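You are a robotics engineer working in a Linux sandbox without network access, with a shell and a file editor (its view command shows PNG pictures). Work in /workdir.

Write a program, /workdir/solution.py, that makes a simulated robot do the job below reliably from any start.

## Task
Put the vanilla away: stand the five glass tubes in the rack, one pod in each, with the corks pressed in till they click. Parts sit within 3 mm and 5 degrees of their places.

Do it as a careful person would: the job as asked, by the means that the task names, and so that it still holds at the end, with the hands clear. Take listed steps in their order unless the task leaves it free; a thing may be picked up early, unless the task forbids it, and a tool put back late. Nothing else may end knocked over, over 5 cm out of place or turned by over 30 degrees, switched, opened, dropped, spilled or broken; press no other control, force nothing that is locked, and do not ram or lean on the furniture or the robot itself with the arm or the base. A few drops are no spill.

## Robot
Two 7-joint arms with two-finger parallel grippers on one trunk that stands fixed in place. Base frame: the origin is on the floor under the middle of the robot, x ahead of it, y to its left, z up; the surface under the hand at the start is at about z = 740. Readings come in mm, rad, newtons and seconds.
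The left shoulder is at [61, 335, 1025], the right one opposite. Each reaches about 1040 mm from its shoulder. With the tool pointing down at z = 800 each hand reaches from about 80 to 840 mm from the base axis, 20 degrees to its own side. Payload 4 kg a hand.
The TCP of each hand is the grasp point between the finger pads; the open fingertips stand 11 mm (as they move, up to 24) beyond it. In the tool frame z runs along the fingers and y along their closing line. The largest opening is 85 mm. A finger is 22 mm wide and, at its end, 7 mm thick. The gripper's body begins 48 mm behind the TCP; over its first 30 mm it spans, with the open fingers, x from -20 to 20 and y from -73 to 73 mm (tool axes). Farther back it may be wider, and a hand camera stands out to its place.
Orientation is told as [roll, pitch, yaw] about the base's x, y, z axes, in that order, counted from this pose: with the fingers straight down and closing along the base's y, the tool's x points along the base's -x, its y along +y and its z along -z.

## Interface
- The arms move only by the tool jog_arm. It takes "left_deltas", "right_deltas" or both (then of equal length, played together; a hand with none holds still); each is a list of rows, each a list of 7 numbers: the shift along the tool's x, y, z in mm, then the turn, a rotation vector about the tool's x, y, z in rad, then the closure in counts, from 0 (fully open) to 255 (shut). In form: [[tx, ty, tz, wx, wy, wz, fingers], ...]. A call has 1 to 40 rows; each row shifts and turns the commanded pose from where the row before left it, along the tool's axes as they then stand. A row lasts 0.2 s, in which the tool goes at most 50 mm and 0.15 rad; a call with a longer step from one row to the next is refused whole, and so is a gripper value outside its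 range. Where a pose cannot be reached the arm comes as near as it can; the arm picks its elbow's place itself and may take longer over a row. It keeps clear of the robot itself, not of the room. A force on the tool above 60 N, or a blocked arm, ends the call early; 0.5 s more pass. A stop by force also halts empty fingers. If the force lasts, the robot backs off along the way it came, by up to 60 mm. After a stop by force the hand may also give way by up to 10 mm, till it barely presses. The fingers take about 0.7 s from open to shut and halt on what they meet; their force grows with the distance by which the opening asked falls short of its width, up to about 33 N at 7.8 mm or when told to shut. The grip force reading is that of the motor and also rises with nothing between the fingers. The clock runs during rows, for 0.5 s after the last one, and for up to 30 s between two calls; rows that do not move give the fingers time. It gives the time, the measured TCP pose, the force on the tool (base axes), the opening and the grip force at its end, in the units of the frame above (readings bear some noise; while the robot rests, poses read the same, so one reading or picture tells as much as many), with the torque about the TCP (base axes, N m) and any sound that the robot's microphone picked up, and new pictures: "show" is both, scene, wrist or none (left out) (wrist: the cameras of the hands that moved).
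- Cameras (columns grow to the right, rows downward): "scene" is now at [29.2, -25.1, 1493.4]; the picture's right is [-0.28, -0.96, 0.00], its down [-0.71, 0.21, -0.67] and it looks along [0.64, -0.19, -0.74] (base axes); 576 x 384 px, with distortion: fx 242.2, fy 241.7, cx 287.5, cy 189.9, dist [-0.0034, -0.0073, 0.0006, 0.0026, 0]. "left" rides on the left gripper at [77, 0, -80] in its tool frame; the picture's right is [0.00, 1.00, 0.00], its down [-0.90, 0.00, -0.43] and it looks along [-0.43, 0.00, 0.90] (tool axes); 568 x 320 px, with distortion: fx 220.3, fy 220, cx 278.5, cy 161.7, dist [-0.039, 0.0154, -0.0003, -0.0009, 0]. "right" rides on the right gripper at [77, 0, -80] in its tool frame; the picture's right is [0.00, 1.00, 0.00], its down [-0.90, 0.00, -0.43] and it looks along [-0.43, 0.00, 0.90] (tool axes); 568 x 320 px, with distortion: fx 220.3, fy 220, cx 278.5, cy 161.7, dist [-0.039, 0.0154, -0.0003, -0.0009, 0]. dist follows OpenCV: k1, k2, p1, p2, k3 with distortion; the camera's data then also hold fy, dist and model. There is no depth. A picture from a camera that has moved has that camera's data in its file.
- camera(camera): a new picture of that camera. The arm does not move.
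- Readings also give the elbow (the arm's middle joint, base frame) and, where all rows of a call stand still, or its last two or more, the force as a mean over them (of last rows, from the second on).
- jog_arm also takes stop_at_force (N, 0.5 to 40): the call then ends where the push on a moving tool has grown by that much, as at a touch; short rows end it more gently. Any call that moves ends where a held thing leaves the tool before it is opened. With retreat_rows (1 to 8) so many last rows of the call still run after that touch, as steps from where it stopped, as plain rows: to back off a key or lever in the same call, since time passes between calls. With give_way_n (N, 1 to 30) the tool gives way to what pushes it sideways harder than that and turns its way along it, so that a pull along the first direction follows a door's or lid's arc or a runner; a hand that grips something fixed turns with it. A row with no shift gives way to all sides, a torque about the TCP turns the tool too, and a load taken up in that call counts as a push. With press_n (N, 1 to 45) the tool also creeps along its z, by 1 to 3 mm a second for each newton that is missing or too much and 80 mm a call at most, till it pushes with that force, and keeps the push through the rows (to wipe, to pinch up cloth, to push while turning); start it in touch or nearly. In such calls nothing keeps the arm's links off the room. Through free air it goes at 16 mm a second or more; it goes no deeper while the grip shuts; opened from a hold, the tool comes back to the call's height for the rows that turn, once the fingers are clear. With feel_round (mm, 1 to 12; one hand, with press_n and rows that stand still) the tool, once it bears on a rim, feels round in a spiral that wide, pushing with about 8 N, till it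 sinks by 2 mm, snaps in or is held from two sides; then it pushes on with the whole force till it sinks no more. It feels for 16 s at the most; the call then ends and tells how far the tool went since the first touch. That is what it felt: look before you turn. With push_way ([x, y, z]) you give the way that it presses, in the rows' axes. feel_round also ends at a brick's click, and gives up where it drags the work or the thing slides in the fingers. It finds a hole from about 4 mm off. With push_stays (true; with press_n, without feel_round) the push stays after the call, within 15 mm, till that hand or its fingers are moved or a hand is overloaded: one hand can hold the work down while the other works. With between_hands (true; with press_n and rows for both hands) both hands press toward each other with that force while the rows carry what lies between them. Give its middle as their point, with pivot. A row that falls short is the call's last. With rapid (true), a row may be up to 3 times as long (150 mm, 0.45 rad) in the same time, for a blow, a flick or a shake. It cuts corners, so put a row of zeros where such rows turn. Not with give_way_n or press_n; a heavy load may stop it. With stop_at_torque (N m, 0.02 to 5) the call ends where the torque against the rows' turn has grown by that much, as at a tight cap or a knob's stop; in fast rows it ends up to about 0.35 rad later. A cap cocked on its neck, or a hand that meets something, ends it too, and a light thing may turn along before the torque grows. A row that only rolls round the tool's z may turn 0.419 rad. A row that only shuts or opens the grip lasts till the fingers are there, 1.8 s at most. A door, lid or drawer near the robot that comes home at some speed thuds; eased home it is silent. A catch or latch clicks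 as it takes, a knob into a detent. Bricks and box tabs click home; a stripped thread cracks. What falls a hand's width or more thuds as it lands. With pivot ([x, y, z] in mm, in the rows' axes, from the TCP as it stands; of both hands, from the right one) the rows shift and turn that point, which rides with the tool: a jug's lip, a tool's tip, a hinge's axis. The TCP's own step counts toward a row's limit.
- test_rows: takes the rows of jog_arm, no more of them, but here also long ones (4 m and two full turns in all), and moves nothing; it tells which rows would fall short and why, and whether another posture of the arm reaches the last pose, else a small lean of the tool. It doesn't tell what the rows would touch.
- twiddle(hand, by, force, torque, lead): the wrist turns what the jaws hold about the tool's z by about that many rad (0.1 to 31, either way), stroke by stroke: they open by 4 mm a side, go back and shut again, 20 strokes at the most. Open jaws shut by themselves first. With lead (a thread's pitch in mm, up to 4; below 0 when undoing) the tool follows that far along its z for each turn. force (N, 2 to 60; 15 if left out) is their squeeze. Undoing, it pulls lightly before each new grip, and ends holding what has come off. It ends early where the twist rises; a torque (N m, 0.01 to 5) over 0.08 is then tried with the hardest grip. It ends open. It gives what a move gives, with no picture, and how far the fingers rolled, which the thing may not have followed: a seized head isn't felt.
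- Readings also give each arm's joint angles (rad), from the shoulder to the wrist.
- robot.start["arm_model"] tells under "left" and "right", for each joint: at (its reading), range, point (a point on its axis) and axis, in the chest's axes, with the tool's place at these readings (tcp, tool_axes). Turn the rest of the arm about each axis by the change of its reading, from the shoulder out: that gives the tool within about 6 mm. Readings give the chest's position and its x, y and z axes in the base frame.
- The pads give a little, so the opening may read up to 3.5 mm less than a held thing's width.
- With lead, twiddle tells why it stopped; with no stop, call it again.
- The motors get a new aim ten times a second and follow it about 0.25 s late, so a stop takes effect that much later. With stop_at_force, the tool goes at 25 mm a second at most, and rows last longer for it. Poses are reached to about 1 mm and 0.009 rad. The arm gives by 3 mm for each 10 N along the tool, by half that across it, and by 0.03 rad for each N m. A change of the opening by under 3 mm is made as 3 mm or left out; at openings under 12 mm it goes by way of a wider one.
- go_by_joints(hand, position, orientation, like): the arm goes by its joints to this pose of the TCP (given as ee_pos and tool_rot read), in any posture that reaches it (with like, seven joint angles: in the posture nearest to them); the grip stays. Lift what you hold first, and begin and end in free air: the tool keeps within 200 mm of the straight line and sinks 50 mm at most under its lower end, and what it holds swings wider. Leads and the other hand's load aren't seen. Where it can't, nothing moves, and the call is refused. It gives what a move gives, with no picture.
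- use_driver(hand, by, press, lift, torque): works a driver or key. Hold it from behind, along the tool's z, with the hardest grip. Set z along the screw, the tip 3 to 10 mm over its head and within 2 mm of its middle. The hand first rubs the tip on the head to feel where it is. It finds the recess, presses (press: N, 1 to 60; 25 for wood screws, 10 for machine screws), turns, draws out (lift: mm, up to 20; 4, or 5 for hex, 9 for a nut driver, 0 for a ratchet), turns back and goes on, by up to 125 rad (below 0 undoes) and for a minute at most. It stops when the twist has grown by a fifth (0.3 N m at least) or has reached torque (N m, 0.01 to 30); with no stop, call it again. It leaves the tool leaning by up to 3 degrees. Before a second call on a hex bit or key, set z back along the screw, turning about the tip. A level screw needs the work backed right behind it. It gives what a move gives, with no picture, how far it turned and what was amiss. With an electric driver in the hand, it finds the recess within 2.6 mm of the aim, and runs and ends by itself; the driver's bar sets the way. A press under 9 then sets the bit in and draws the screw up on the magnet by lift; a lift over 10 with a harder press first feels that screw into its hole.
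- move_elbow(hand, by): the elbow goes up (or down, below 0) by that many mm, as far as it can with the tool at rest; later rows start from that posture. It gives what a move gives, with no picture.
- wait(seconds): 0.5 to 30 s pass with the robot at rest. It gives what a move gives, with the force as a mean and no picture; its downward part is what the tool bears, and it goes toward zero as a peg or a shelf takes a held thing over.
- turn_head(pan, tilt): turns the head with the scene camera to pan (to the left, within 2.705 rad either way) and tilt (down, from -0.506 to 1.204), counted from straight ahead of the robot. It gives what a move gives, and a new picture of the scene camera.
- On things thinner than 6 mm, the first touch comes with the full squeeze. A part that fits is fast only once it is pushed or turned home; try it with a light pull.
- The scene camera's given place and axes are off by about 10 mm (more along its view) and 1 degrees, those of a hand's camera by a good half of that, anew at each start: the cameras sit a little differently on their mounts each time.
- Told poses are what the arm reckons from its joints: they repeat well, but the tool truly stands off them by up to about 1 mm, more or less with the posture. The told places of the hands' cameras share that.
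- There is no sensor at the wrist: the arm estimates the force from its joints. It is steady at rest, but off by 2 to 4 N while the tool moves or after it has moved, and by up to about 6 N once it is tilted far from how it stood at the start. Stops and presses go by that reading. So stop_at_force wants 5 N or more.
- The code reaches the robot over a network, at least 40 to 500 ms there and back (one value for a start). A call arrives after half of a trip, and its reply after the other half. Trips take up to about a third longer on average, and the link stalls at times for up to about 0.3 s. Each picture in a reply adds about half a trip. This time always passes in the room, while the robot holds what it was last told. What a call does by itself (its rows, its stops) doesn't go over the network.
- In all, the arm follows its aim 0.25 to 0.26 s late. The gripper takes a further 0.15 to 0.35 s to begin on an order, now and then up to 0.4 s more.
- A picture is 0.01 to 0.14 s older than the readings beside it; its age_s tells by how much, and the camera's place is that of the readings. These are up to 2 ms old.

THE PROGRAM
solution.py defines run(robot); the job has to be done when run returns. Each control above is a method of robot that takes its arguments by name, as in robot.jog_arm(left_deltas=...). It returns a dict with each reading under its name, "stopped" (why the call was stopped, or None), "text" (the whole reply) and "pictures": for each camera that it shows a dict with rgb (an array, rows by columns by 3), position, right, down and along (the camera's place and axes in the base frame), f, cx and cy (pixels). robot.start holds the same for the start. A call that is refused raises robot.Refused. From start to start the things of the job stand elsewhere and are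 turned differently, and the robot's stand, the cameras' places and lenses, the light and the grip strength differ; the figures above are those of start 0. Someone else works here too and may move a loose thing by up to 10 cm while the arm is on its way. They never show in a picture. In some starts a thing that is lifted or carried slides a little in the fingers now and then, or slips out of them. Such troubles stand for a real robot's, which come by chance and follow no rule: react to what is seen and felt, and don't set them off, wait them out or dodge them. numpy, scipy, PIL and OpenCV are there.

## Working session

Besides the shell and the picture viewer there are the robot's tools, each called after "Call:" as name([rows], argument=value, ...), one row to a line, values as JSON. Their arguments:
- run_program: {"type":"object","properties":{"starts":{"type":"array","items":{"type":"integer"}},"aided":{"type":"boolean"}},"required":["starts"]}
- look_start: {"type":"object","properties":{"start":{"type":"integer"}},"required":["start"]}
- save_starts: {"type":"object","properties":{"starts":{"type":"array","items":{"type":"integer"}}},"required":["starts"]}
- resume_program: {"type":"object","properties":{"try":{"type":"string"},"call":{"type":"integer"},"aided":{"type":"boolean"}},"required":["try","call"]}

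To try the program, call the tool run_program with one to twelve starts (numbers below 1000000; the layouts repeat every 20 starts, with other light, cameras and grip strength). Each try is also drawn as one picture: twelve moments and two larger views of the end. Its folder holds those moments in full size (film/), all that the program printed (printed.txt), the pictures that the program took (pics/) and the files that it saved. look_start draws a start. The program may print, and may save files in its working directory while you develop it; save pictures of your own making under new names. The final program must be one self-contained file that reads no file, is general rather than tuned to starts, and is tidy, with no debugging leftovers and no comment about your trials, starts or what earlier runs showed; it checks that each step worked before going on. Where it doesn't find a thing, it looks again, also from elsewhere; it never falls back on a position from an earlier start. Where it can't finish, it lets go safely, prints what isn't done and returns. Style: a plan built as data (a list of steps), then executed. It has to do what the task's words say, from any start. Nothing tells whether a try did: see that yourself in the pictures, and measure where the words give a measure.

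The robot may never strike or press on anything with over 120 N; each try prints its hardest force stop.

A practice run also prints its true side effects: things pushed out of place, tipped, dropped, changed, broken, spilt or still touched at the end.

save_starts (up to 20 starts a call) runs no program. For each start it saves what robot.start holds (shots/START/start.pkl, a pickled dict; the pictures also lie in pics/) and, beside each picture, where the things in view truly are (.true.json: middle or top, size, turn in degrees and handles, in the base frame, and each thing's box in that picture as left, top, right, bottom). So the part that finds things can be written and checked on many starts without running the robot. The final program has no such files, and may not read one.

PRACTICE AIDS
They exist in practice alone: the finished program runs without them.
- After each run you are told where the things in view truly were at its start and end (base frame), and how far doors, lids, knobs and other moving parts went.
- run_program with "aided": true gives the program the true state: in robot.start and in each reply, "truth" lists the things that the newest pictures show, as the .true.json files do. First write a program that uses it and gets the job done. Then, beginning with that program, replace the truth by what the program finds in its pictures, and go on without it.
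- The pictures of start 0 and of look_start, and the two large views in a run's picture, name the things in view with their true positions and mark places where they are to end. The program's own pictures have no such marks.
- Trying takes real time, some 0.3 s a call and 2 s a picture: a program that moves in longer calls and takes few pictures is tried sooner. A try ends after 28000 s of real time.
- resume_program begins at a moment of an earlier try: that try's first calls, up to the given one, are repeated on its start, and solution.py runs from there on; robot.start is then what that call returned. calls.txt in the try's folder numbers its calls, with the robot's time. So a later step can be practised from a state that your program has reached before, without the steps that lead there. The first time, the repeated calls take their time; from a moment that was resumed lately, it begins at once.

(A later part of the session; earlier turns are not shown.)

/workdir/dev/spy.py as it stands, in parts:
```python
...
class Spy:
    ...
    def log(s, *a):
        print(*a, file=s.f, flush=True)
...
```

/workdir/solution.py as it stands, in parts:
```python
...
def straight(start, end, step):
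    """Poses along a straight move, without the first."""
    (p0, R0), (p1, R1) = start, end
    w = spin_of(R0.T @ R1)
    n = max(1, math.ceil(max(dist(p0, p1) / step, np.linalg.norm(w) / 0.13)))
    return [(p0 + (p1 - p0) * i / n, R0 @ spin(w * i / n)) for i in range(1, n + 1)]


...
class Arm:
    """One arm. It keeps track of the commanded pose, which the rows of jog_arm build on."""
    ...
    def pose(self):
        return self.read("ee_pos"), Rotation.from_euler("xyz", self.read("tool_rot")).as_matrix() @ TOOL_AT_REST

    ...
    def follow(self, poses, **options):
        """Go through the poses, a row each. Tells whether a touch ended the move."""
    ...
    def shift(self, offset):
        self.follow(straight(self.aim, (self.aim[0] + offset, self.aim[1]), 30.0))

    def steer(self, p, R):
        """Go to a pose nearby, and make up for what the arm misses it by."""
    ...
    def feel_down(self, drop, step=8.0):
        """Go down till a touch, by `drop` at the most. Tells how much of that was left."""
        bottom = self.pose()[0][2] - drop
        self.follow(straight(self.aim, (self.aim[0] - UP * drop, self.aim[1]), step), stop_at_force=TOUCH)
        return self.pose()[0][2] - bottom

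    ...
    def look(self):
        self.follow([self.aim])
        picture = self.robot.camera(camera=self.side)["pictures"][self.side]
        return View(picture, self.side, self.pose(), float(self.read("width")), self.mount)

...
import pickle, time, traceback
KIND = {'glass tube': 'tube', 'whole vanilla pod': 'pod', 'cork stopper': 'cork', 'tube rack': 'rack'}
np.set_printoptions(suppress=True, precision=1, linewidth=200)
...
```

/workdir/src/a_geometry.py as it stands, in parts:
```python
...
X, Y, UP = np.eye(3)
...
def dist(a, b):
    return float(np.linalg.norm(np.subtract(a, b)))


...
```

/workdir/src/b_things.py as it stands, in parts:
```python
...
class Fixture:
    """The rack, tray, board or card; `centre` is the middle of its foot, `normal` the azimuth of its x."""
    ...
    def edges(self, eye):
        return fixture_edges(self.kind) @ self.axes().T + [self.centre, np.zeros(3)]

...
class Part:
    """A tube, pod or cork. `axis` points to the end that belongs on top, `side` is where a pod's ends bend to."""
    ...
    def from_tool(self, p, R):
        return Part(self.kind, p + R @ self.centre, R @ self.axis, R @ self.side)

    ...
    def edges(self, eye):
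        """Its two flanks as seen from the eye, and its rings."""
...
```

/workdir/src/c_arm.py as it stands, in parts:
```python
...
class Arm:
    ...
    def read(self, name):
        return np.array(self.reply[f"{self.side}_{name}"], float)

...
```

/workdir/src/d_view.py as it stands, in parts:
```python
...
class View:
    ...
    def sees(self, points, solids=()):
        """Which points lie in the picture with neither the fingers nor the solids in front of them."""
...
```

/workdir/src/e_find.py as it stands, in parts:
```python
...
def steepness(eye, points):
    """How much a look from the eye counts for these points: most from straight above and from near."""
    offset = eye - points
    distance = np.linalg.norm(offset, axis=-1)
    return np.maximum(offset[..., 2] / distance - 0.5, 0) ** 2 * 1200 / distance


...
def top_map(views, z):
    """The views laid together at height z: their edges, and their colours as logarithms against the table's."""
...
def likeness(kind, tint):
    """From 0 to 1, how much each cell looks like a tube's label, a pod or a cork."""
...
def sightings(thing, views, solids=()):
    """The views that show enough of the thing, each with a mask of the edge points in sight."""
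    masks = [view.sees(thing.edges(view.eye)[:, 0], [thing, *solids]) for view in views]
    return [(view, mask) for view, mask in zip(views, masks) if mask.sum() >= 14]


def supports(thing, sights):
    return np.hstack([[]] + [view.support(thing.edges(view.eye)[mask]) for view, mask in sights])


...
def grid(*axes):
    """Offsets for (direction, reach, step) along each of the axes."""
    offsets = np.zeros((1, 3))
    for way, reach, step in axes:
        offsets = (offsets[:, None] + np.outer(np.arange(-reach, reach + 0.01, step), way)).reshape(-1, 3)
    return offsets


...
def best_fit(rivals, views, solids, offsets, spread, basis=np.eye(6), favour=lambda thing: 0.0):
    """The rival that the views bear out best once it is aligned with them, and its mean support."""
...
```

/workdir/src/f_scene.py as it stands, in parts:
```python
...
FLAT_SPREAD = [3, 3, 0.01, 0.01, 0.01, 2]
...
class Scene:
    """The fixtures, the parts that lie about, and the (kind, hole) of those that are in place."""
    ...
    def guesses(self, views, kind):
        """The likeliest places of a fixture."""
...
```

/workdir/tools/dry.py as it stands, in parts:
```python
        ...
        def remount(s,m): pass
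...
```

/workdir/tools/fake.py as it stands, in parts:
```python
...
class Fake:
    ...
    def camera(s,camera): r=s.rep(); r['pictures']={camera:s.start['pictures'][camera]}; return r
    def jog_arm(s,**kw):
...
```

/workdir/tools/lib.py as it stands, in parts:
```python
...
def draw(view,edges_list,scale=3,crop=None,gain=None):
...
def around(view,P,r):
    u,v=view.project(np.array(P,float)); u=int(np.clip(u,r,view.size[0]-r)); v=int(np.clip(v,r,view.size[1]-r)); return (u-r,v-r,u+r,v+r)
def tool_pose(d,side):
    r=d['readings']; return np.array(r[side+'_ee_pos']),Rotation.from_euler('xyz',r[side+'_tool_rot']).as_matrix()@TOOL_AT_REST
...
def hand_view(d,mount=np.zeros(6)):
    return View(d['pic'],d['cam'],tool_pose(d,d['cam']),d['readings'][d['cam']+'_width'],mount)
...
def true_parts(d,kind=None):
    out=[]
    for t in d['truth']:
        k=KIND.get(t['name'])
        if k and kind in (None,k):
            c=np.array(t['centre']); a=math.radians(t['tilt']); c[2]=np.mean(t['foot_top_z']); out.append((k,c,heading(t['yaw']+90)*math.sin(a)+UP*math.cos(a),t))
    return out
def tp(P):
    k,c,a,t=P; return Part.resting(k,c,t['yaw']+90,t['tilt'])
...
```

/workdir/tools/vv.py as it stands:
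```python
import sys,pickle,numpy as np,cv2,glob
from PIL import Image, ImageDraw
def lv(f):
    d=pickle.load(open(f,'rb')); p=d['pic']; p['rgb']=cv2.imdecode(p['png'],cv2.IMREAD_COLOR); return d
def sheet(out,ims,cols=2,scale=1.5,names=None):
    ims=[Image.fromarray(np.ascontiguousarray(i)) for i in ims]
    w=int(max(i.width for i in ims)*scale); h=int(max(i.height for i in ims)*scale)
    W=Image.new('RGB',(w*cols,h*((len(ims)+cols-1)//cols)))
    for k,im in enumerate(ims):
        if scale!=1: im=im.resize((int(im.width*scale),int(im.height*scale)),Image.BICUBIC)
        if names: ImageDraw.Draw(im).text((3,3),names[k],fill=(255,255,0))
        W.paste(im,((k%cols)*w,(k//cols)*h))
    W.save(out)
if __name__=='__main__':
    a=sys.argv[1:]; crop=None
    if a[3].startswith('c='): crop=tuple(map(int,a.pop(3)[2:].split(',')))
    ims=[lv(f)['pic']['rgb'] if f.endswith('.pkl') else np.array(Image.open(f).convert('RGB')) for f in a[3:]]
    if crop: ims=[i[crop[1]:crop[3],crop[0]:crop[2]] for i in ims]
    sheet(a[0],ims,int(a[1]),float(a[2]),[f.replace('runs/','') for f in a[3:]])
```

```bash
cd /workdir && cat > tools/stats.py <<'EOF'
import sys,re,glob,numpy as np,collections
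np.set_printoptions(suppress=True,precision=2,linewidth=200)
S=collections.defaultdict(list)
def vec(s): return np.array(s.split(),float)
for f in sum((sorted(glob.glob(f'/workdir/runs/{p}*/log.txt')) for p in sys.argv[1:]),[]):
    for l in open(f):
        w=l.split(); V=[vec(x) for x in re.findall(r'\[([-0-9. ]*)\]',l)] if not l.startswith(' ') and w and w[0] in('FIT','RACK','HELD') else []
        if not w: continue
        if w[0]=='FIT' and w[1]!='find_parts': S['sup',w[1],w[2]].append(float(w[3])); len(V)>1 and S['err',w[1],w[2]].append(np.linalg.norm(V[-1][:2]))
        if w[0]=='RACK' and V: S['err','rack',''].append(np.linalg.norm(V[0]))
        if w[0]=='HELD' and V: S['err','prior',w[1]].append(np.linalg.norm(V[-1][:2])); S['adopt',w[1],''].append(w[2]!='kept')
        if w[0]=='FEEL': S['left',w[1],w[2] if w[2]!='drop' else ''].append(float(w[-1]))
        if w[0]=='DARK': S['dark','',''].append(float(w[1]))
        if w[0]=='CAL': S['sup','cal',''].append(float(l.split(']')[1].split()[0]))
for k in sorted(S): print(' '.join(k).ljust(28),str(len(S[k])).rjust(4),np.percentile(np.array(S[k],float),[0,5,50,95,100]) if k[0]!='adopt' else sum(S[k]))
EOF
python tools/stats.py 009_; grep -n "^CAL\|^TROUBLE\|find_fixture" runs/009_start17/log.txt | head -18 | cut -c1-150; sed -n '/^  21[0-9] /,/^  23[0-3] /p' runs/009_start17/log.txt | head -32 | cut -c1-200
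```

```text
adopt cork                     14 0
adopt pod                      19 6
adopt tube                     30 0
dark                           15 [0.48 0.49 0.61 0.77 0.79]
err check cork                 56 [  0.14   0.33   0.9  567.64 586.62]
err check pod                  45 [0.6  0.71 1.22 1.59 1.84]
err check tube                 45 [0.14 0.3  0.61 2.15 2.55]
err find_fixture rack          10 [0.2  0.3  0.64 0.89 0.91]
err follow_rack rack           63 [0.   0.23 0.7  1.99 2.28]
err in_hand cork               14 [0.14 0.23 0.89 1.94 1.97]
err in_hand pod                19 [0.4  0.68 1.64 2.25 2.47]
err in_hand tube               30 [0.2  0.25 0.78 3.67 4.08]
err look_again cork            41 [  0.2    0.22   1.   568.64 586.91]
err look_again pod             30 [0.71 0.74 1.14 1.63 1.84]
err look_again tube            30 [0.1  0.21 0.57 2.27 2.55]
err prior cork                 14 [0.22 0.22 0.69 1.04 1.26]
err prior pod                  19 [0.2  0.4  1.44 2.26 2.36]
err prior tube                 30 [0.1  0.1  0.6  2.23 3.  ]
err rack                       63 [0.1  0.2  0.51 1.72 2.04]
err shows cork                  6 [45.47 45.54 48.66 49.18 49.2 ]
err shows tube                 15 [0.85 0.96 1.39 2.96 3.08]
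left closeon                   45 [-0.8 -0.7 -0.1  0.6  0.8]
left insert cork               14 [2.5  2.76 3.55 5.16 7.5 ]
left insert pod                15 [-0.2  -0.13  0.9   2.84  3.4 ]
left insert tube               30 [ 6.    6.04 39.1  72.98 74.2 ]
left press                     14 [7.7  7.76 8.8  9.3  9.3 ]
sup cal                         8 [0.45 0.45 0.47 0.51 0.52]
sup check cork                 56 [0.02 0.15 0.34 0.53 0.55]
sup check pod                  45 [0.53 0.55 0.61 0.65 0.65]
sup check tube                 45 [0.38 0.39 0.55 0.64 0.64]
sup find_fixture board         10 [0.35 0.35 0.46 0.5  0.5 ]
sup find_fixture card          10 [0.09 0.24 0.68 0.7  0.7 ]
sup find_fixture rack          10 [0.34 0.34 0.36 0.45 0.45]
sup find_fixture table         10 [0.59 0.61 0.79 0.8  0.8 ]
sup find_fixture tray          10 [0.4  0.4  0.44 0.47 0.47]
sup follow_rack rack           63 [0.31 0.32 0.43 0.51 0.52]
sup in_hand cork               14 [0.27 0.35 0.43 0.5  0.5 ]
sup in_hand pod                19 [0.42 0.42 0.45 0.49 0.52]
sup in_hand tube               30 [0.3  0.3  0.35 0.38 0.38]
sup look_again cork            41 [0.13 0.17 0.33 0.52 0.55]
sup look_again pod             30 [0.53 0.55 0.6  0.64 0.64]
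sup look_again tube            30 [0.35 0.38 0.53 0.59 0.6 ]
sup shows cork                  6 [0.03 0.04 0.1  0.11 0.12]
sup shows tube                 15 [0.28 0.31 0.36 0.44 0.45]
31:TROUBLE Refused it found no way there; nothing moved
87:CAL [4.7, 4.96, 11.09, 0.34, -0.27, 0.0] 0.46 err [-0. -0.] -0.2 4
104:CAL [1.9, 3.49, 8.49, 0.39, 0.37, -0.28] 0.45 err [ 1.2 -0.2] -0.4 4
105:FIT find_fixture rack 0.41 [547.9 -53.1 740. ]  err [ 0.9 -0.1] -0.2
106:FIT find_fixture table 0.65 [699.7 -40.5 740. ]  
107:FIT find_fixture tray 0.41 [592. 267. 740.]  
108:FIT find_fixture board 0.35 [ 558.5 -345.4  740. ]  
109:FIT find_fixture card 0.09 [794.6 -31.6 740. ]  
110:TROUBLE Setback the card was not found
168:CAL [4.67, 5.04, 11.08, 0.41, -0.25, -0.0] 0.47 err [ 0.3 -0.2] -0.2 4
185:CAL [1.81, 3.42, 8.51, 0.34, 0.43, -0.27] 0.45 err [ 1.2 -0.3] -0.3 4
186:FIT find_fixture rack 0.42 [547.8 -53.3 740. ]  err [ 0.8 -0.3] -0.2
187:FIT find_fixture table 0.65 [700.1 -40.6 740. ]  
188:FIT find_fixture tray 0.42 [592.9 267.  740. ]  
189:FIT find_fixture board 0.35 [ 558.8 -345.7  740. ]  
190:FIT find_fixture card 0.42 [796.9  -5.5 740. ]  
320:TROUBLE Setback the tube met something 67 mm above its place
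335:TROUBLE Setback the tube met something 65 mm above its place
  210 395.7 jog l take 1 [621.4, 322.2, 847.1] w 35.6 F [0.2, 0.3, -0.5] [-0.18, 0.81, -0.36, 1.35, 0.3, 1.03, -0.14]  
  211 PIC take left
FIT look_again tube 0.55 [597.3 322.9 766.6] tilt 90 err [ 0.3 -0.1  0.1] 0.2deg foot [0.3 0.2 0.1] (tilt 90)
FIT check tube 0.56 [597.3 322.9 766.6] tilt 90 err [ 0.3 -0.1  0.1] 0.3deg foot [0.4 0.2 0.1] (tilt 90)
  212 397.5 jog l closeon 3 [621.4, 320.6, 808.4] w 35.6 F [-0.1, 0.0, -0.8] [-0.18, 0.87, -0.36, 1.38, 0.34, 0.96, -0.17]  
  213 398.5 jog l closeon 2 [622.6, 320.6, 808.4] w 35.6 F [0.1, 0.7, -0.6] [-0.18, 0.87, -0.36, 1.37, 0.34, 0.96, -0.17]  
  214 400.2 jog l closeon 4 [622.5, 320.8, 780.2] w 35.6 F [1.0, 2.1, 0.0] [-0.17, 0.91, -0.35, 1.39, 0.35, 0.9, -0.18]  
FEEL closeon  drop 28.0 left -0.2
  215 401.2 jog l closeon 2 [621.5, 320.8, 780.7] w 35.6 F [0.6, 1.3, -0.9] [-0.17, 0.91, -0.35, 1.4, 0.35, 0.9, -0.18]  
  216 402.0 jog l closeon 1 [621.5, 320.8, 780.6] w 35.6 F [0.7, 1.1, -0.9] [-0.17, 0.91, -0.35, 1.4, 0.35, 0.9, -0.18]  
  217 PIC closeon left
FIT check tube 0.61 [596.5 322.9 766.6] tilt 90 err [-0.5 -0.1  0.1] 0.1deg foot [-0.5 -0.   0.1] (tilt 90)
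  218 403.4 jog l closeon 1 [621.5, 320.8, 780.5] w 23.5 F [0.7, 1.1, -1.0] [-0.17, 0.91, -0.35, 1.4, 0.35, 0.9, -0.18]  
  219 404.4 jog l closeon 2 [621.3, 320.2, 830.8] w 23.5 F [-0.5, 1.5, -1.4] [-0.18, 0.84, -0.36, 1.36, 0.32, 1.0, -0.16]  
  220 409.6 jog l lineup 18 [538.4, -91.0, 970.6] w 23.5 F [0.0, -0.8, -0.3] [0.4, 0.97, -0.42, 2.24, 0.08, -1.57, 0.34]  
  221 410.4 jog l lineup 1 [538.7, -91.5, 953.8] w 23.5 F [-0.2, -0.5, 0.2] [0.41, 1.02, -0.4, 2.22, 0.1, -1.6, 0.34]  
  222 411.5 jog r witness 2 [517.9, -243.3, 971.5] w 9.2 F [0.5, -1.5, -0.9] [-1.08, 0.67, -1.31, 2.03, 0.26, 0.44, 2.28]  
  223 412.3 jog r witness 1 [518.1, -243.6, 971.5] w 9.2 F [0.5, -1.5, -0.8] [-1.08, 0.68, -1.31, 2.03, 0.26, 0.44, 2.28]  
  224 PIC witness right
  225 413.3 jog l lineup 1 [538.9, -91.3, 953.9] w 23.5 F [-1.7, -0.4, -0.3] [0.41, 1.02, -0.4, 2.22, 0.1, -1.6, 0.34]  
  226 PIC lineup left
FIT follow_rack rack 0.39 [548.2 -53.2 740. ]  err [ 1.2 -0.2] -0.1
RACK err [ 0.7 -0. ] -0.1
FIT in_hand tube 0.35 [ 549.7 -101.   928.6] tilt 1 err [ 0.7 -1.  -0.4] 2.1deg foot [ 2.6 -3.1 -0.4] (tilt 1)
HELD tube kept prior err [ 0.2 -0.7  0.6] 0.9deg foot [ 1.1 -1.7  0.6] (tilt 1)
  227 414.8 jog l lineup 2 [538.8, -91.3, 953.9] w 23.5 F [-1.7, -0.4, -0.4] [0.41, 1.02, -0.4, 2.22, 0.1, -1.6, 0.34]  
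  228 415.8 jog l lineup 2 [539.9, -92.1, 953.8] w 23.5 F [-1.4, -0.5, -1.4] [0.41, 1.02, -0.4, 2.22, 0.1, -1.6, 0.35]  
  229 417.9 jog l insert 10 [539.8, -91.6, 929.1] w 23.5 F [-0.6, -0.4, 0.0] [0.42, 1.09, -0.38, 2.2, 0.13, -1.65, 0.35] stopped in row 4 (left hand): the force on the tool changed  
FEEL insert tube drop 98.0 left 73.3
  230 418.6 jog l insert 1 [540.2, -92.0, 954.2] w 23.5 F [-0.8, -0.9, -0.1] [0.41, 1.02, -0.4, 2.22, 0.1, -1.6, 0.34]  
```

```bash
cd /workdir && grep -h -B3 "^FEEL insert tube" runs/009_start17/log.txt | grep -v "^--\|^HELD\|^FIT\|^RACK" | awk '/insert/&&/jog/{print prev; print $1,$7,$8,$9,"F",$13,$14,$15,"q",$20,$21,$22} /^FEEL/{print "    ",$NF} {prev=$1" "$7" "$8" "$9" F "$13" "$14" "$15}' | paste - - - | cut -c1-170; grep -h "^HELD tube" runs/009_start17/log.txt | cut -c22-110 | head -20
```

```text
195 [541.8, -138.9, 954.5] F [-0.7, -1.3, -1.7]	196 [541.8, -139.3, 863.8] F [-1.4, -0.9, 0.5] q 0.08, -1.66, 0.3]	     7.3
228 [539.9, -92.1, 953.8] F [-1.4, -0.5, -1.4]	229 [539.8, -91.6, 929.1] F [-0.6, -0.4, 0.0] q 0.13, -1.65, 0.35]	     73.3
237 [539.6, -92.1, 954.6] F [0.1, -1.4, 0.0]	238 [539.4, -91.7, 927.6] F [-0.7, -1.3, -0.1] q 0.13, -1.66, 0.35]	     71.0
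246 [540.4, -91.6, 954.5] F [0.1, -0.6, 1.0]	247 [539.7, -92.1, 863.1] F [-0.6, -1.0, 0.7] q 0.18, -1.74, 0.35]	     6.6
274 [538.0, -44.5, 954.9] F [-0.4, -0.7, 1.4]	275 [538.0, -44.2, 928.0] F [-0.2, -0.5, -1.5] q 0.34, -1.58, 0.8]	     71.1
283 [538.1, -44.1, 955.0] F [-1.5, -1.0, -0.9]	284 [538.6, -44.0, 929.1] F [0.8, -0.4, -0.5] q 0.34, -1.58, 0.79]	     72.1
292 [538.5, -44.2, 954.5] F [-0.1, -0.8, -0.7]	293 [538.0, -43.6, 927.9] F [-0.7, -0.6, 0.0] q 0.34, -1.6, 0.78]	     71.4
301 [539.2, -43.9, 955.0] F [-0.5, 0.1, 0.2]	302 [538.6, -43.8, 928.9] F [-0.5, -0.6, 1.9] q 0.34, -1.59, 0.77]	     71.9
311 [538.6, -43.6, 955.4] F [0.2, -2.2, 0.0]	312 [538.3, -43.9, 863.4] F [-4.0, -1.4, 1.3] q 0.47, -1.66, 0.78]	     6.0
338 [536.2, 3.9, 955.1] F [-1.0, -0.9, 0.6]	339 [536.5, 3.7, 929.0] F [-3.5, -1.6, 3.5] q 0.44, -1.61, 0.73]	     71.9
347 [536.6, 3.7, 955.0] F [-0.9, -0.9, -0.6]	348 [536.5, 4.0, 928.0] F [-1.8, -1.7, 0.2] q 0.44, -1.61, 0.73]	     71.0
357 [536.9, 4.1, 954.9] F [0.1, -1.9, -1.2]	358 [537.4, 3.9, 929.0] F [-2.2, 0.0, 0.5] q 0.46, -1.6, 0.72]	     72.1
366 [537.6, 3.7, 955.2] F [-1.5, -0.5, -0.2]	367 [537.5, 3.6, 929.1] F [-0.9, -1.1, -0.3] q 0.46, -1.61, 0.71]	     71.9
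375 [537.6, 3.5, 955.1] F [-1.4, -1.2, -0.5]	376 [537.7, 3.2, 929.1] F [-1.4, -1.0, 2.2] q 0.46, -1.61, 0.71]	     72.0
384 [537.9, 3.8, 954.9] F [0.1, -1.5, -0.1]	385 [537.4, 3.6, 864.0] F [-0.7, -1.5, 1.2] q 0.58, -1.68, 0.73]	     7.1
412 [537.5, 53.1, 954.2] F [0.1, -1.0, 0.9]	413 [537.5, 53.1, 930.4] F [-1.5, -0.7, 0.8] q 0.86, -1.29, 0.59]	     74.2
424 [537.6, 54.6, 954.9] F [-0.4, -1.4, -0.2]	425 [536.9, 54.0, 928.1] F [-0.9, -1.0, -1.3] q 0.88, -1.28, 0.58]	     71.2
433 [538.2, 53.3, 954.4] F [-0.2, -1.2, 0.9]	434 [538.4, 52.4, 929.0] F [-2.7, -2.4, 1.0] q 0.87, -1.27, 0.58]	     72.6
443 [538.4, 53.7, 955.1] F [0.1, -1.6, -0.9]	444 [537.6, 53.4, 863.5] F [-0.6, -2.8, 0.6] q 0.96, -1.31, 0.64]	     6.4
err [ 0.  -0.1  1.1] 0.1deg foot [-0.1  0.   1.1] (tilt 0)
err [ 0.2 -0.7  0.6] 0.9deg foot [ 1.1 -1.7  0.6] (tilt 1)
err [ 1.1 -0.5  0.9] 1.3deg foot [ 2.6 -1.5  0.9] (tilt 1)
err [ 0.7 -0.4  0.7] 0.0deg foot [ 0.7 -0.4  0.7] (tilt 0)
err [-0.   0.4 -0.1] 0.2deg foot [-0.2  0.6 -0.1] (tilt 0)
err [-0.6  0.6 -0.1] 0.1deg foot [-0.6  0.5 -0.1] (tilt 0)
err [-0.2 -0.5  0.4] 0.1deg foot [-0.2 -0.6  0.4] (tilt 0)
err [-0.6  0.5  0.3] 0.1deg foot [-0.6  0.4  0.3] (tilt 0)
err [-0.2  0.2  0. ] 0.0deg foot [-0.2  0.2  0. ] (tilt 0)
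err [ 0.4 -0.3  0.6] 0.1deg foot [ 0.3 -0.1  0.6] (tilt 0)
err [-0.2  0.4  0.6] 0.1deg foot [-0.3  0.6  0.6] (tilt 0)
err [ 0.1 -0.1  1. ] 0.1deg foot [-0.   0.1  1. ] (tilt 0)
err [-0.3 -0.6  0.8] 0.1deg foot [-0.2 -0.8  0.8] (tilt 0)
err [-0.2  0.2  0.7] 0.1deg foot [-0.1  0.   0.7] (tilt 0)
err [ 0.1 -0.5  0.5] 0.1deg foot [ 0.1 -0.6  0.5] (tilt 0)
err [0.1 0.1 1. ] 1.0deg foot [ 1. -1.  1.] (tilt 1)
err [ 0.2 -0.2  0.9] 0.2deg foot [ 0.4 -0.1  0.9] (tilt 0)
err [-0.3  0.2  0.7] 0.1deg foot [-0.3  0.4  0.7] (tilt 0)
err [ 0.  -0.5  0.5] 0.1deg foot [ 0.  -0.3  0.5] (tilt 0)
```

```bash
cd /workdir && cat >> tools/lib.py <<'EOF'
def rfiles(run,pat='*'): return sorted(glob.glob(f'/workdir/runs/{run}/v{pat}.pkl'))
def load(f):
    d=lv(f); st=d['state']; sc=Scene(); sc.fixtures={k:Fixture(**v) for k,v in st['fixtures'].items()}; sc.loose=[Part(**p) for p in st['loose']]; sc.placed=st['placed']
    d['held']={h:(Part(**p).from_tool(*tool_pose(d,h)) if p else None) for h,p in st['held'].items()}
    return d,hand_view(d,st['mount']),sc
def seen_edges(t,v,solids=()):
    e=t.edges(v.eye); return e[v.sees(e[:,0],[t,*solids])]
EOF
cat > /tmp/v3.py <<'EOF'
exec(open('/workdir/tools/lib.py').read())
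ims=[]
for c in ('0224','0336'):
  for f in rfiles('009_start17',c+'*')+rfiles('009_start17','%04d*'%(int(c)+2)):
    d,v,sc=load(f); H=d['held']['left']; print(f)
    ims.append(draw(v,[(seen_edges(H,v),(0,255,0)),(seen_edges(sc.rack,v),(255,0,0))],3,around(v,H.foot+UP*25,90)))
sheet('out/a.png',ims,2,1)
EOF
ls runs/009_start17/v033*; python /tmp/v3.py
```

```text
runs/009_start17/v0335_witness_right.pkl
runs/009_start17/v0337_lineup_left.pkl
/workdir/runs/009_start17/v0224_witness_right.pkl
/workdir/runs/009_start17/v0226_lineup_left.pkl
```

```bash
cd /workdir && cat src/[a-c]_*.py > solution.py && cat >> solution.py <<'EOF'

def run(robot):
    A = Arm(robot, "left"); p0, R = A.pose()
    def show(tag):
        r = A.reply; print(tag, r['time_s'], (A.pose()[0] - p0).round(1), 'F', r['left_wrist_force'], 'w', r['left_width'], r.get('heard') or '', (r['stopped'] or '')[:150])
    def truth():
        T = robot.camera(camera="right")["truth"]
        print('    ', [(t['centre'], t['tilt']) for t in T if t['name'] == 'tube rack' or t['name'] == 'glass tube' and t['centre'][2] > 840])
    A.opening = 0; down = (R.T @ -UP).tolist()
    def feel(w, n):
        A.reply = robot.jog_arm(left_deltas=[[0] * 6 + [255]] * 2, press_n=n, feel_round=w, push_way=down); show('feel'); A.aim = A.pose()
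        print('    ', {k: v for k, v in A.reply.items() if not k.startswith(('left', 'right', 'chest', 'head', 'text', 'truth', 'pictures', 'time'))}, A.reply['text'][:260].replace('\n', ' | '))
        A.follow([A.aim] * 2); show('still')
    feel(3, 9); truth()
    for off in (R[:, 1] * 2.5, -R[:, 1] * 2.5, R[:, 2] * 3):
        A.shift(UP * (p0[2] + 12 - A.pose()[0][2])); A.steer(p0 + UP * 12 + off, R); A.feel_down(25); show('touch')
        if A.reply['stopped']: feel(4, 9)
        truth()
    for off in (R[:, 1] * 2, -R[:, 1] * 2, R[:, 2] * 2):
        A.shift(UP * (p0[2] + 12 - A.pose()[0][2])); A.steer(p0 + UP * 12 + off, R)
        A.follow(straight(A.aim, (A.aim[0] - UP * 28, A.aim[1]), 4), stop_at_force=16); show('push16'); truth()
EOF
```

```text
(no output)
```

Call:
resume_program(try="009_start17", call=229, aided=true)

```text
start 17: the program ran to its end; ended at 486 s after 37 calls; force stops 0; side effects: vanilla tube is still touched; picture: runs/010_start17/film.png
truly, at the start (base frame, mm): tube rack middle [547.0, -53.0, 784.0], turned -87.0 degrees; glass tube middle [602.0, 379.0, 766.0], turned -95.0 degrees; whole vanilla pod middle [598.0, -250.0, 764.0], turned -90.0 degrees; glass tube middle [597.0, 323.0, 766.0], turned -95.0 degrees; whole vanilla pod middle [598.0, -298.0, 764.0], turned -90.0 degrees; glass tube middle [592.0, 267.0, 766.0], turned -95.0 degrees; whole vanilla pod middle [598.0, -346.0, 764.0], turned -90.0 degrees; glass tube middle [587.0, 211.0, 766.0], turned -95.0 degrees; whole vanilla pod middle [598.0, -394.0, 764.0], turned -90.0 degrees; glass tube middle [581.0, 156.0, 766.0], turned -95.0 degrees; whole vanilla pod middle [598.0, -442.0, 764.0], turned -90.0 degrees; cork stopper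 middle [498.0, -391.0, 763.0], turned -134.0 degrees; cork stopper middle [438.0, -117.0, 753.0], turned 77.0 degrees; cork stopper middle [738.0, -415.0, 753.0], turned -89.0 degrees; cork stopper middle [474.0, -498.0, 753.0], turned -135.0 degrees; cork stopper middle [366.0, -436.0, 753.0], turned -153.0 degrees
truly, at the end (base frame, mm): tube rack middle [545.0, -50.0, 784.0], turned -88.0 degrees; glass tube middle [549.0, -146.0, 838.0], turned -131.0 degrees; whole vanilla pod middle [598.0, -250.0, 764.0], turned -90.0 degrees; glass tube middle [550.0, -101.0, 904.0], turned -117.0 degrees; whole vanilla pod middle [598.0, -298.0, 764.0], turned -90.0 degrees; glass tube middle [592.0, 267.0, 766.0], turned -95.0 degrees; whole vanilla pod middle [598.0, -346.0, 764.0], turned -90.0 degrees; glass tube middle [587.0, 211.0, 766.0], turned -95.0 degrees; whole vanilla pod middle [598.0, -394.0, 764.0], turned -90.0 degrees; glass tube middle [581.0, 156.0, 766.0], turned -95.0 degrees; whole vanilla pod middle [598.0, -442.0, 764.0], turned -90.0 degrees; cork stopper middle [498.0, -391.0, 763.0], turned -134.0 degrees; cork stopper middle [438.0, -117.0, 753.0], turned 77.0 degrees; cork stopper middle [738.0, -415.0, 753.0], turned -89.0 degrees; cork stopper middle [474.0, -498.0, 753.0], turned -135.0 degrees; cork stopper middle [366.0, -436.0, 753.0], turned -153.0 degrees
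feel 443.9 [ -1.2   0.3 -65.5] F [3.7, -4.7, 5.7] w 23.2  
     {'stopped': None, 'the left tool went since the first touch': [-1.6, 0.3, -1.3]} time_s: 443.9 | left_ee_pos: [538.5, -91.7, 862.5] | left_tool_rot: [-2.91, 1.543, -0.48] | left_wrist_force: [3.7, -4.7, 5.7] | left_mean force: [-1.48, -1.06, 6.28] | left_ft_torque: [-0.39, -0.01, 0.45] | left_width: 23.2 | left_grasp_force: 39.5 | left_joint angles: [0.41
still 444.9 [ -1.2   0.4 -65.5] F [3.3, -4.6, 6.3] w 23.2  
     [([546.0, -52.0, 784.0], 0)]
touch 452.0 [ -1.7  -1.2 -13.7] F [0.8, 2.5, 0.1] w 23.2  
     [([544.0, -51.0, 784.0], 0), ([547.0, -101.0, 890.0], 2)]
touch 456.6 [  0.2   1.2 -12.1] F [-1.1, -3.0, 0.8] w 23.2  
     [([544.0, -51.0, 784.0], 0), ([549.0, -99.0, 891.0], 2)]
touch 461.1 [ 2.  -2.1  2.5] F [-0.7, -1.2, 1.1] w 22.7  stopped in row 4 (left hand): the force on the tool changed by as much as was asked; the commanded pose now lies on the row's line, as far along as th
feel 469.0 [ -1.3   0.  -65.1] F [-0.4, -1.3, 1.4] w 22.7  stopped in row 2 (left hand): it sank and bears again, or is held from two sides; the commanded pose is now the measured one
     {'stopped': 'stopped in row 2 (left hand): it sank and bears again, or is held from two sides; the commanded pose is now the measured one', 'the left tool went since the first touch': [-3.3, 1.9, -67.6], 'stopped in row 2 (left hand)': 'it sank and bears again, or is held from two sides; the commanded pose is now the measured one'} time_s: 469.0 | left_ee_pos: [538.4, -92.0, 862.9] | left_tool_rot: [-2.344, 1.555, 0.066] | left_wrist_force: [-0.4, -1.3, 1.4] | left_mean force: [-1.97, 0.23, 4.25] | left_ft_torque: [-0.07, 0.62, 0.4] | left_width: 22.7 | left_grasp_force: 39.8 | left_joint angles: [0.414
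still 470.0 [ -1.3   0.  -65.1] F [0.2, -1.5, 1.5] w 22.7  
     [([545.0, -51.0, 784.0], 0)]
push16 475.6 [ -0.6  -1.3 -16.3] F [-0.7, -0.9, -0.1] w 22.7  
     [([544.0, -51.0, 784.0], 0), ([547.0, -101.0, 887.0], 2)]
push16 481.5 [  1.1   0.5 -15.1] F [-3.4, -1.6, 1.1] w 22.7  
     [([544.0, -51.0, 784.0], 0), ([549.0, -99.0, 888.0], 2)]
push16 485.5 [ 1.3 -1.9  0.5] F [0.3, -0.1, 0.0] w 22.7  stopped in row 7 (left hand): the force on the tool changed by as much as was asked; the commanded pose now lies on the row's line, as far along as th
     [([545.0, -50.0, 784.0], 0), ([550.0, -101.0, 904.0], 2)]
```

```bash
cd /workdir && cat > /tmp/v4.py <<'EOF'
exec(open('/workdir/tools/lib.py').read())
F=rfiles('009_start17','00[0-9][0-9]_*'); D=[load(f) for f in F]; m={'left':np.array([4.7,4.96,11.09,.34,-.27,0]),'right':np.array([1.9,3.49,8.49,.39,.37,-.28])}
F0=[i for i,f in enumerate(F) if int(os.path.basename(f)[1:5])>29]
V=[D[i][1] for i in F0]
for v in V: v.remount(m[v.side])
print(len(V))
e,t=top_map(V,757); im=np.clip(np.exp(t)*[170,130,90],0,255).astype(np.uint8)
L=likeness('cork',t)
a=np.ascontiguousarray(im.transpose(1,0,2)[::-1,::-1]); b=np.dstack([np.clip(L*255,0,255).astype(np.uint8).T[::-1,::-1]]*3)
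ims=[a,b]
d,_,sc=load(rfiles('009_start17','*_take_*')[0]); print([(P.kind,P.centre) for P in sc.loose if P.kind=='cork'])
sheet('out/a.png',ims,1,1.5)
EOF
python /tmp/v4.py; grep "find_parts cork" runs/009_start17/log.txt | head -9; grep "find_parts cork" runs/009_start17/log.txt | tail -5
```

```text
20
[('cork', array([ 499.35, -391.75,  763.87])), ('cork', array([ 475.46, -498.94,  753.42])), ('cork', array([ 439.17, -117.12,  753.18])), ('cork', array([ 366.26, -436.9 ,  753.94])), ('cork', array([ 738.71, -410.77,  753.14]))]
FIT find_parts cork 0.54 [ 499.3 -391.7  763.9] tilt 0 
FIT find_parts cork 0.22 [ 366.3 -436.9  753.9] tilt 0 
FIT find_parts cork 0.26 [ 475.5 -498.9  753.4] tilt 0 
FIT find_parts cork 0.25 [ 439.2 -117.1  753.2] tilt 0 
FIT find_parts cork 0.04 [368.4 531.8 753.7] tilt 0 
FIT find_parts cork 0.14 [ 702.4 -411.   753.5] tilt 0 
FIT find_parts cork 0.19 [ 738.7 -410.8  753.1] tilt 0 
FIT find_parts cork 0.07 [ 516.6 -199.8  753.6] tilt 0 
FIT find_parts cork 0.05 [ 592.4 -196.7  753.5] tilt 0 
FIT find_parts cork 0.13 [ 702.4 -408.7  753.2] tilt 0 
FIT find_parts cork 0.16 [ 738.8 -408.8  753.6] tilt 0 
FIT find_parts cork 0.16 [370.8 545.3 753.5] tilt 0 
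FIT find_parts cork 0.08 [ 573.9 -203.8  753.2] tilt 0 
FIT find_parts cork 0.08 [ 529.2 -187.5  753.8] tilt 0 
```

View /workdir/out/a.png

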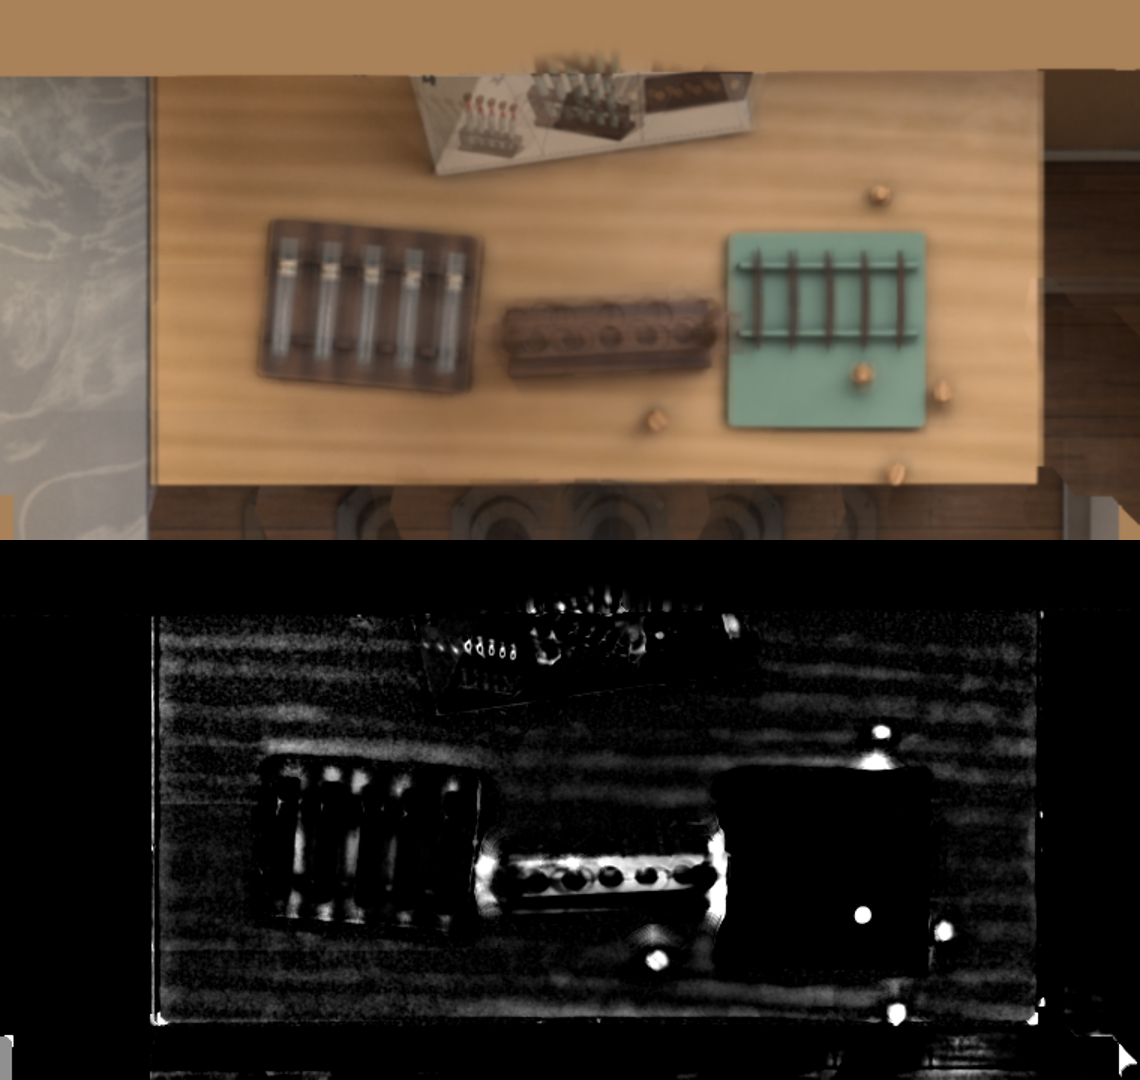

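```bash
cd /workdir && grep -B8 "TROUBLE Lost the cork" runs/009_start17/log.txt | grep "PIC\|FIT" | cut -c1-140 | head -16; cat > /tmp/v5.py <<'EOF'
exec(open('/workdir/tools/lib.py').read())
ims=[]
for f in rfiles('009_start17','0[789]*_take_*')[:12]:
    d,v,sc=load(f); T=[tp(P) for P in true_parts(d,'cork') if P[2][2]<-.9]
    if not T or dist(T[0].centre,v.eye)>300: continue
    print(f,supports(T[0],sightings(T[0],[v])).mean())
    ims+=[draw(v,e,5,around(v,T[0].centre,32)) for e in ([],[(seen_edges(T[0],v),(0,255,0))])]
sheet('out/a.png',ims[:8],4,.9)
EOF
python /tmp/v5.py
```

```text
  707 PIC closeon right
FIT check cork 0.02 [ 439.6 -116.7  753.7] tilt 0 err [-28.4 -64.7   0.2] 0.0deg foot [-28.4 -64.7   0.2] (tilt 0)
  829 PIC take right
FIT look_again cork 0.34 [ 739.2 -415.5  753.6] tilt 180 err [ 1.2 -0.5  0.1] 0.0deg foot [ 1.2 -0.5  0.1] (tilt 180)
FIT check cork 0.34 [ 739.2 -415.5  753.6] tilt 180 err [ 1.2 -0.5  0.1] 0.0deg foot [ 1.2 -0.5  0.1] (tilt 180)
  832 PIC take right
FIT look_again cork 0.26 [ 739.  -415.6  753.3] tilt 180 err [ 1.  -0.6 -0.2] 0.0deg foot [ 1.  -0.6 -0.2] (tilt 180)
FIT check cork 0.17 [ 738.8 -415.6  753.3] tilt 180 err [ 0.8 -0.6 -0.2] 0.0deg foot [ 0.8 -0.6 -0.2] (tilt 180)
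  879 PIC take right
FIT look_again cork 0.14 [ 704.7 -409.9  753.2] tilt 67 err [-33.3   5.1  -0.3] 113.0deg foot [-20.9   4.9 -19.1] (tilt 180)
FIT check cork 0.15 [ 704.3 -410.6  753.2] tilt 67 err [-33.7   4.4  -0.3] 113.0deg foot [-21.3   4.3 -19.1] (tilt 180)
  925 PIC take left
FIT look_again cork 0.18 [365.4 540.9 753.2] tilt 67 err [-180.6  545.9 -166.3] 67.0deg foot [-181.   558.3 -158.1] (tilt 0)
FIT check cork 0.18 [365.3 540.6 753.2] tilt 67 err [-180.7  545.6 -166.3] 67.0deg foot [-181.   558.  -158.1] (tilt 0)
  928 PIC take left
FIT look_again cork 0.17 [366.4 536.7 752.9] tilt 67 err [-179.6  541.7 -166.6] 67.0deg foot [-167.2  542.  -158.4] (tilt 0)
/workdir/runs/009_start17/v0829_take_right.pkl 0.238013636526724
/workdir/runs/009_start17/v0832_take_right.pkl 0.15280781367716048
/workdir/runs/009_start17/v0879_take_right.pkl 0.25565438326247114
```

View /workdir/out/a.png

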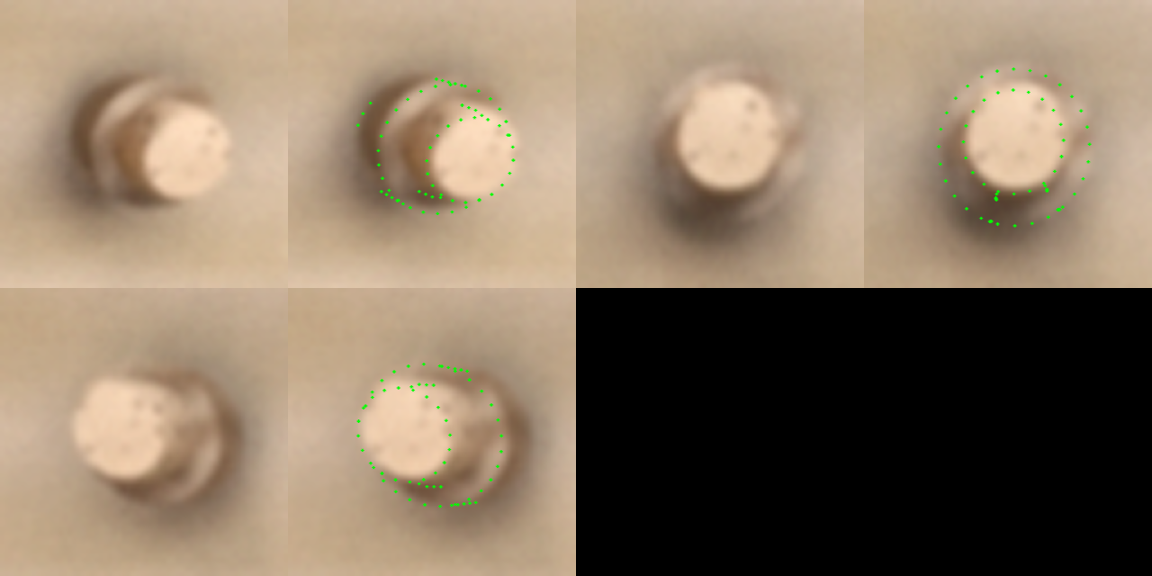

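```bash
cd /workdir && cat > /tmp/v6.py <<'EOF'
exec(open('/workdir/tools/lib.py').read())
F=[f for f in rfiles('009_start17','0[01][0-9][0-9]_*') if 29<int(os.path.basename(f)[1:5])<=100]; D=[load(f) for f in F]; m={'left':np.array([4.7,4.96,11.09,.34,-.27,0]),'right':np.array([1.9,3.49,8.49,.39,.37,-.28])}
V=[d[1] for d in D]
for v in V: v.remount(m[v.side])
sc=D[-1][2]
for g in sc.guesses(V,'card'):
    r,s=best_fit([g],V,[],grid((X,3,1.5),(Y,3,1.5)),FLAT_SPREAD); print(g.centre,g.normal,r.centre,r.normal,s,[round(float(supports(r,[x]).mean()),2) for x in sightings(r,V)])
T=load(rfiles('009_start17','*_take_*')[0])[2].fixtures['card']; print(vars(T),[round(float(supports(T,[x]).mean()),2) for x in sightings(T,V)])
e,t=top_map(V,742); a=np.clip(np.linalg.norm(e,axis=-1)*400,0,255).astype(np.uint8).T[::-1,::-1][30:170,200:560]
v=max(V,key=lambda v:steepness(v.eye,T.centre))
sheet('out/a.png',[cv2.resize(np.dstack([a]*3),None,fx=1.6,fy=1.6),draw(v,[(seen_edges(T,v),(0,255,0))],1)],2,1)
EOF
python /tmp/v6.py
```

```text
[792. -30. 740.] 9.0 [794.62 -31.66 740.  ] 8.371905509295836 0.08558764763407378 [0.05, 0.02, 0.01, 0.14, 0.13, 0.12, 0.31, 0.01, 0.28, 0.05, 0.07, 0.24, 0.05]
[798. -68. 740.] 9.0 [799.58 -65.31 740.  ] 8.350474732390975 0.07988073588162761 [0.05, 0.02, 0.0, 0.13, 0.12, 0.11, 0.34, 0.02, 0.2, 0.04, 0.07, 0.23, 0.05]
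[786.   8. 740.] 9.0 [788.83   7.99 740.  ] 8.399691950668169 0.07093712098797948 [0.04, 0.02, 0.03, 0.11, 0.12, 0.12, 0.23, 0.01, 0.06, 0.06, 0.19, 0.04]
{'kind': 'card', 'centre': array([796.94,  -5.5 , 740.  ]), 'normal': np.float64(8.590142946160606)} [0.62, 0.46, 0.36, 0.67, 0.72, 0.75, 0.45, 0.63, 0.34, 0.2, 0.08, 0.01]
```

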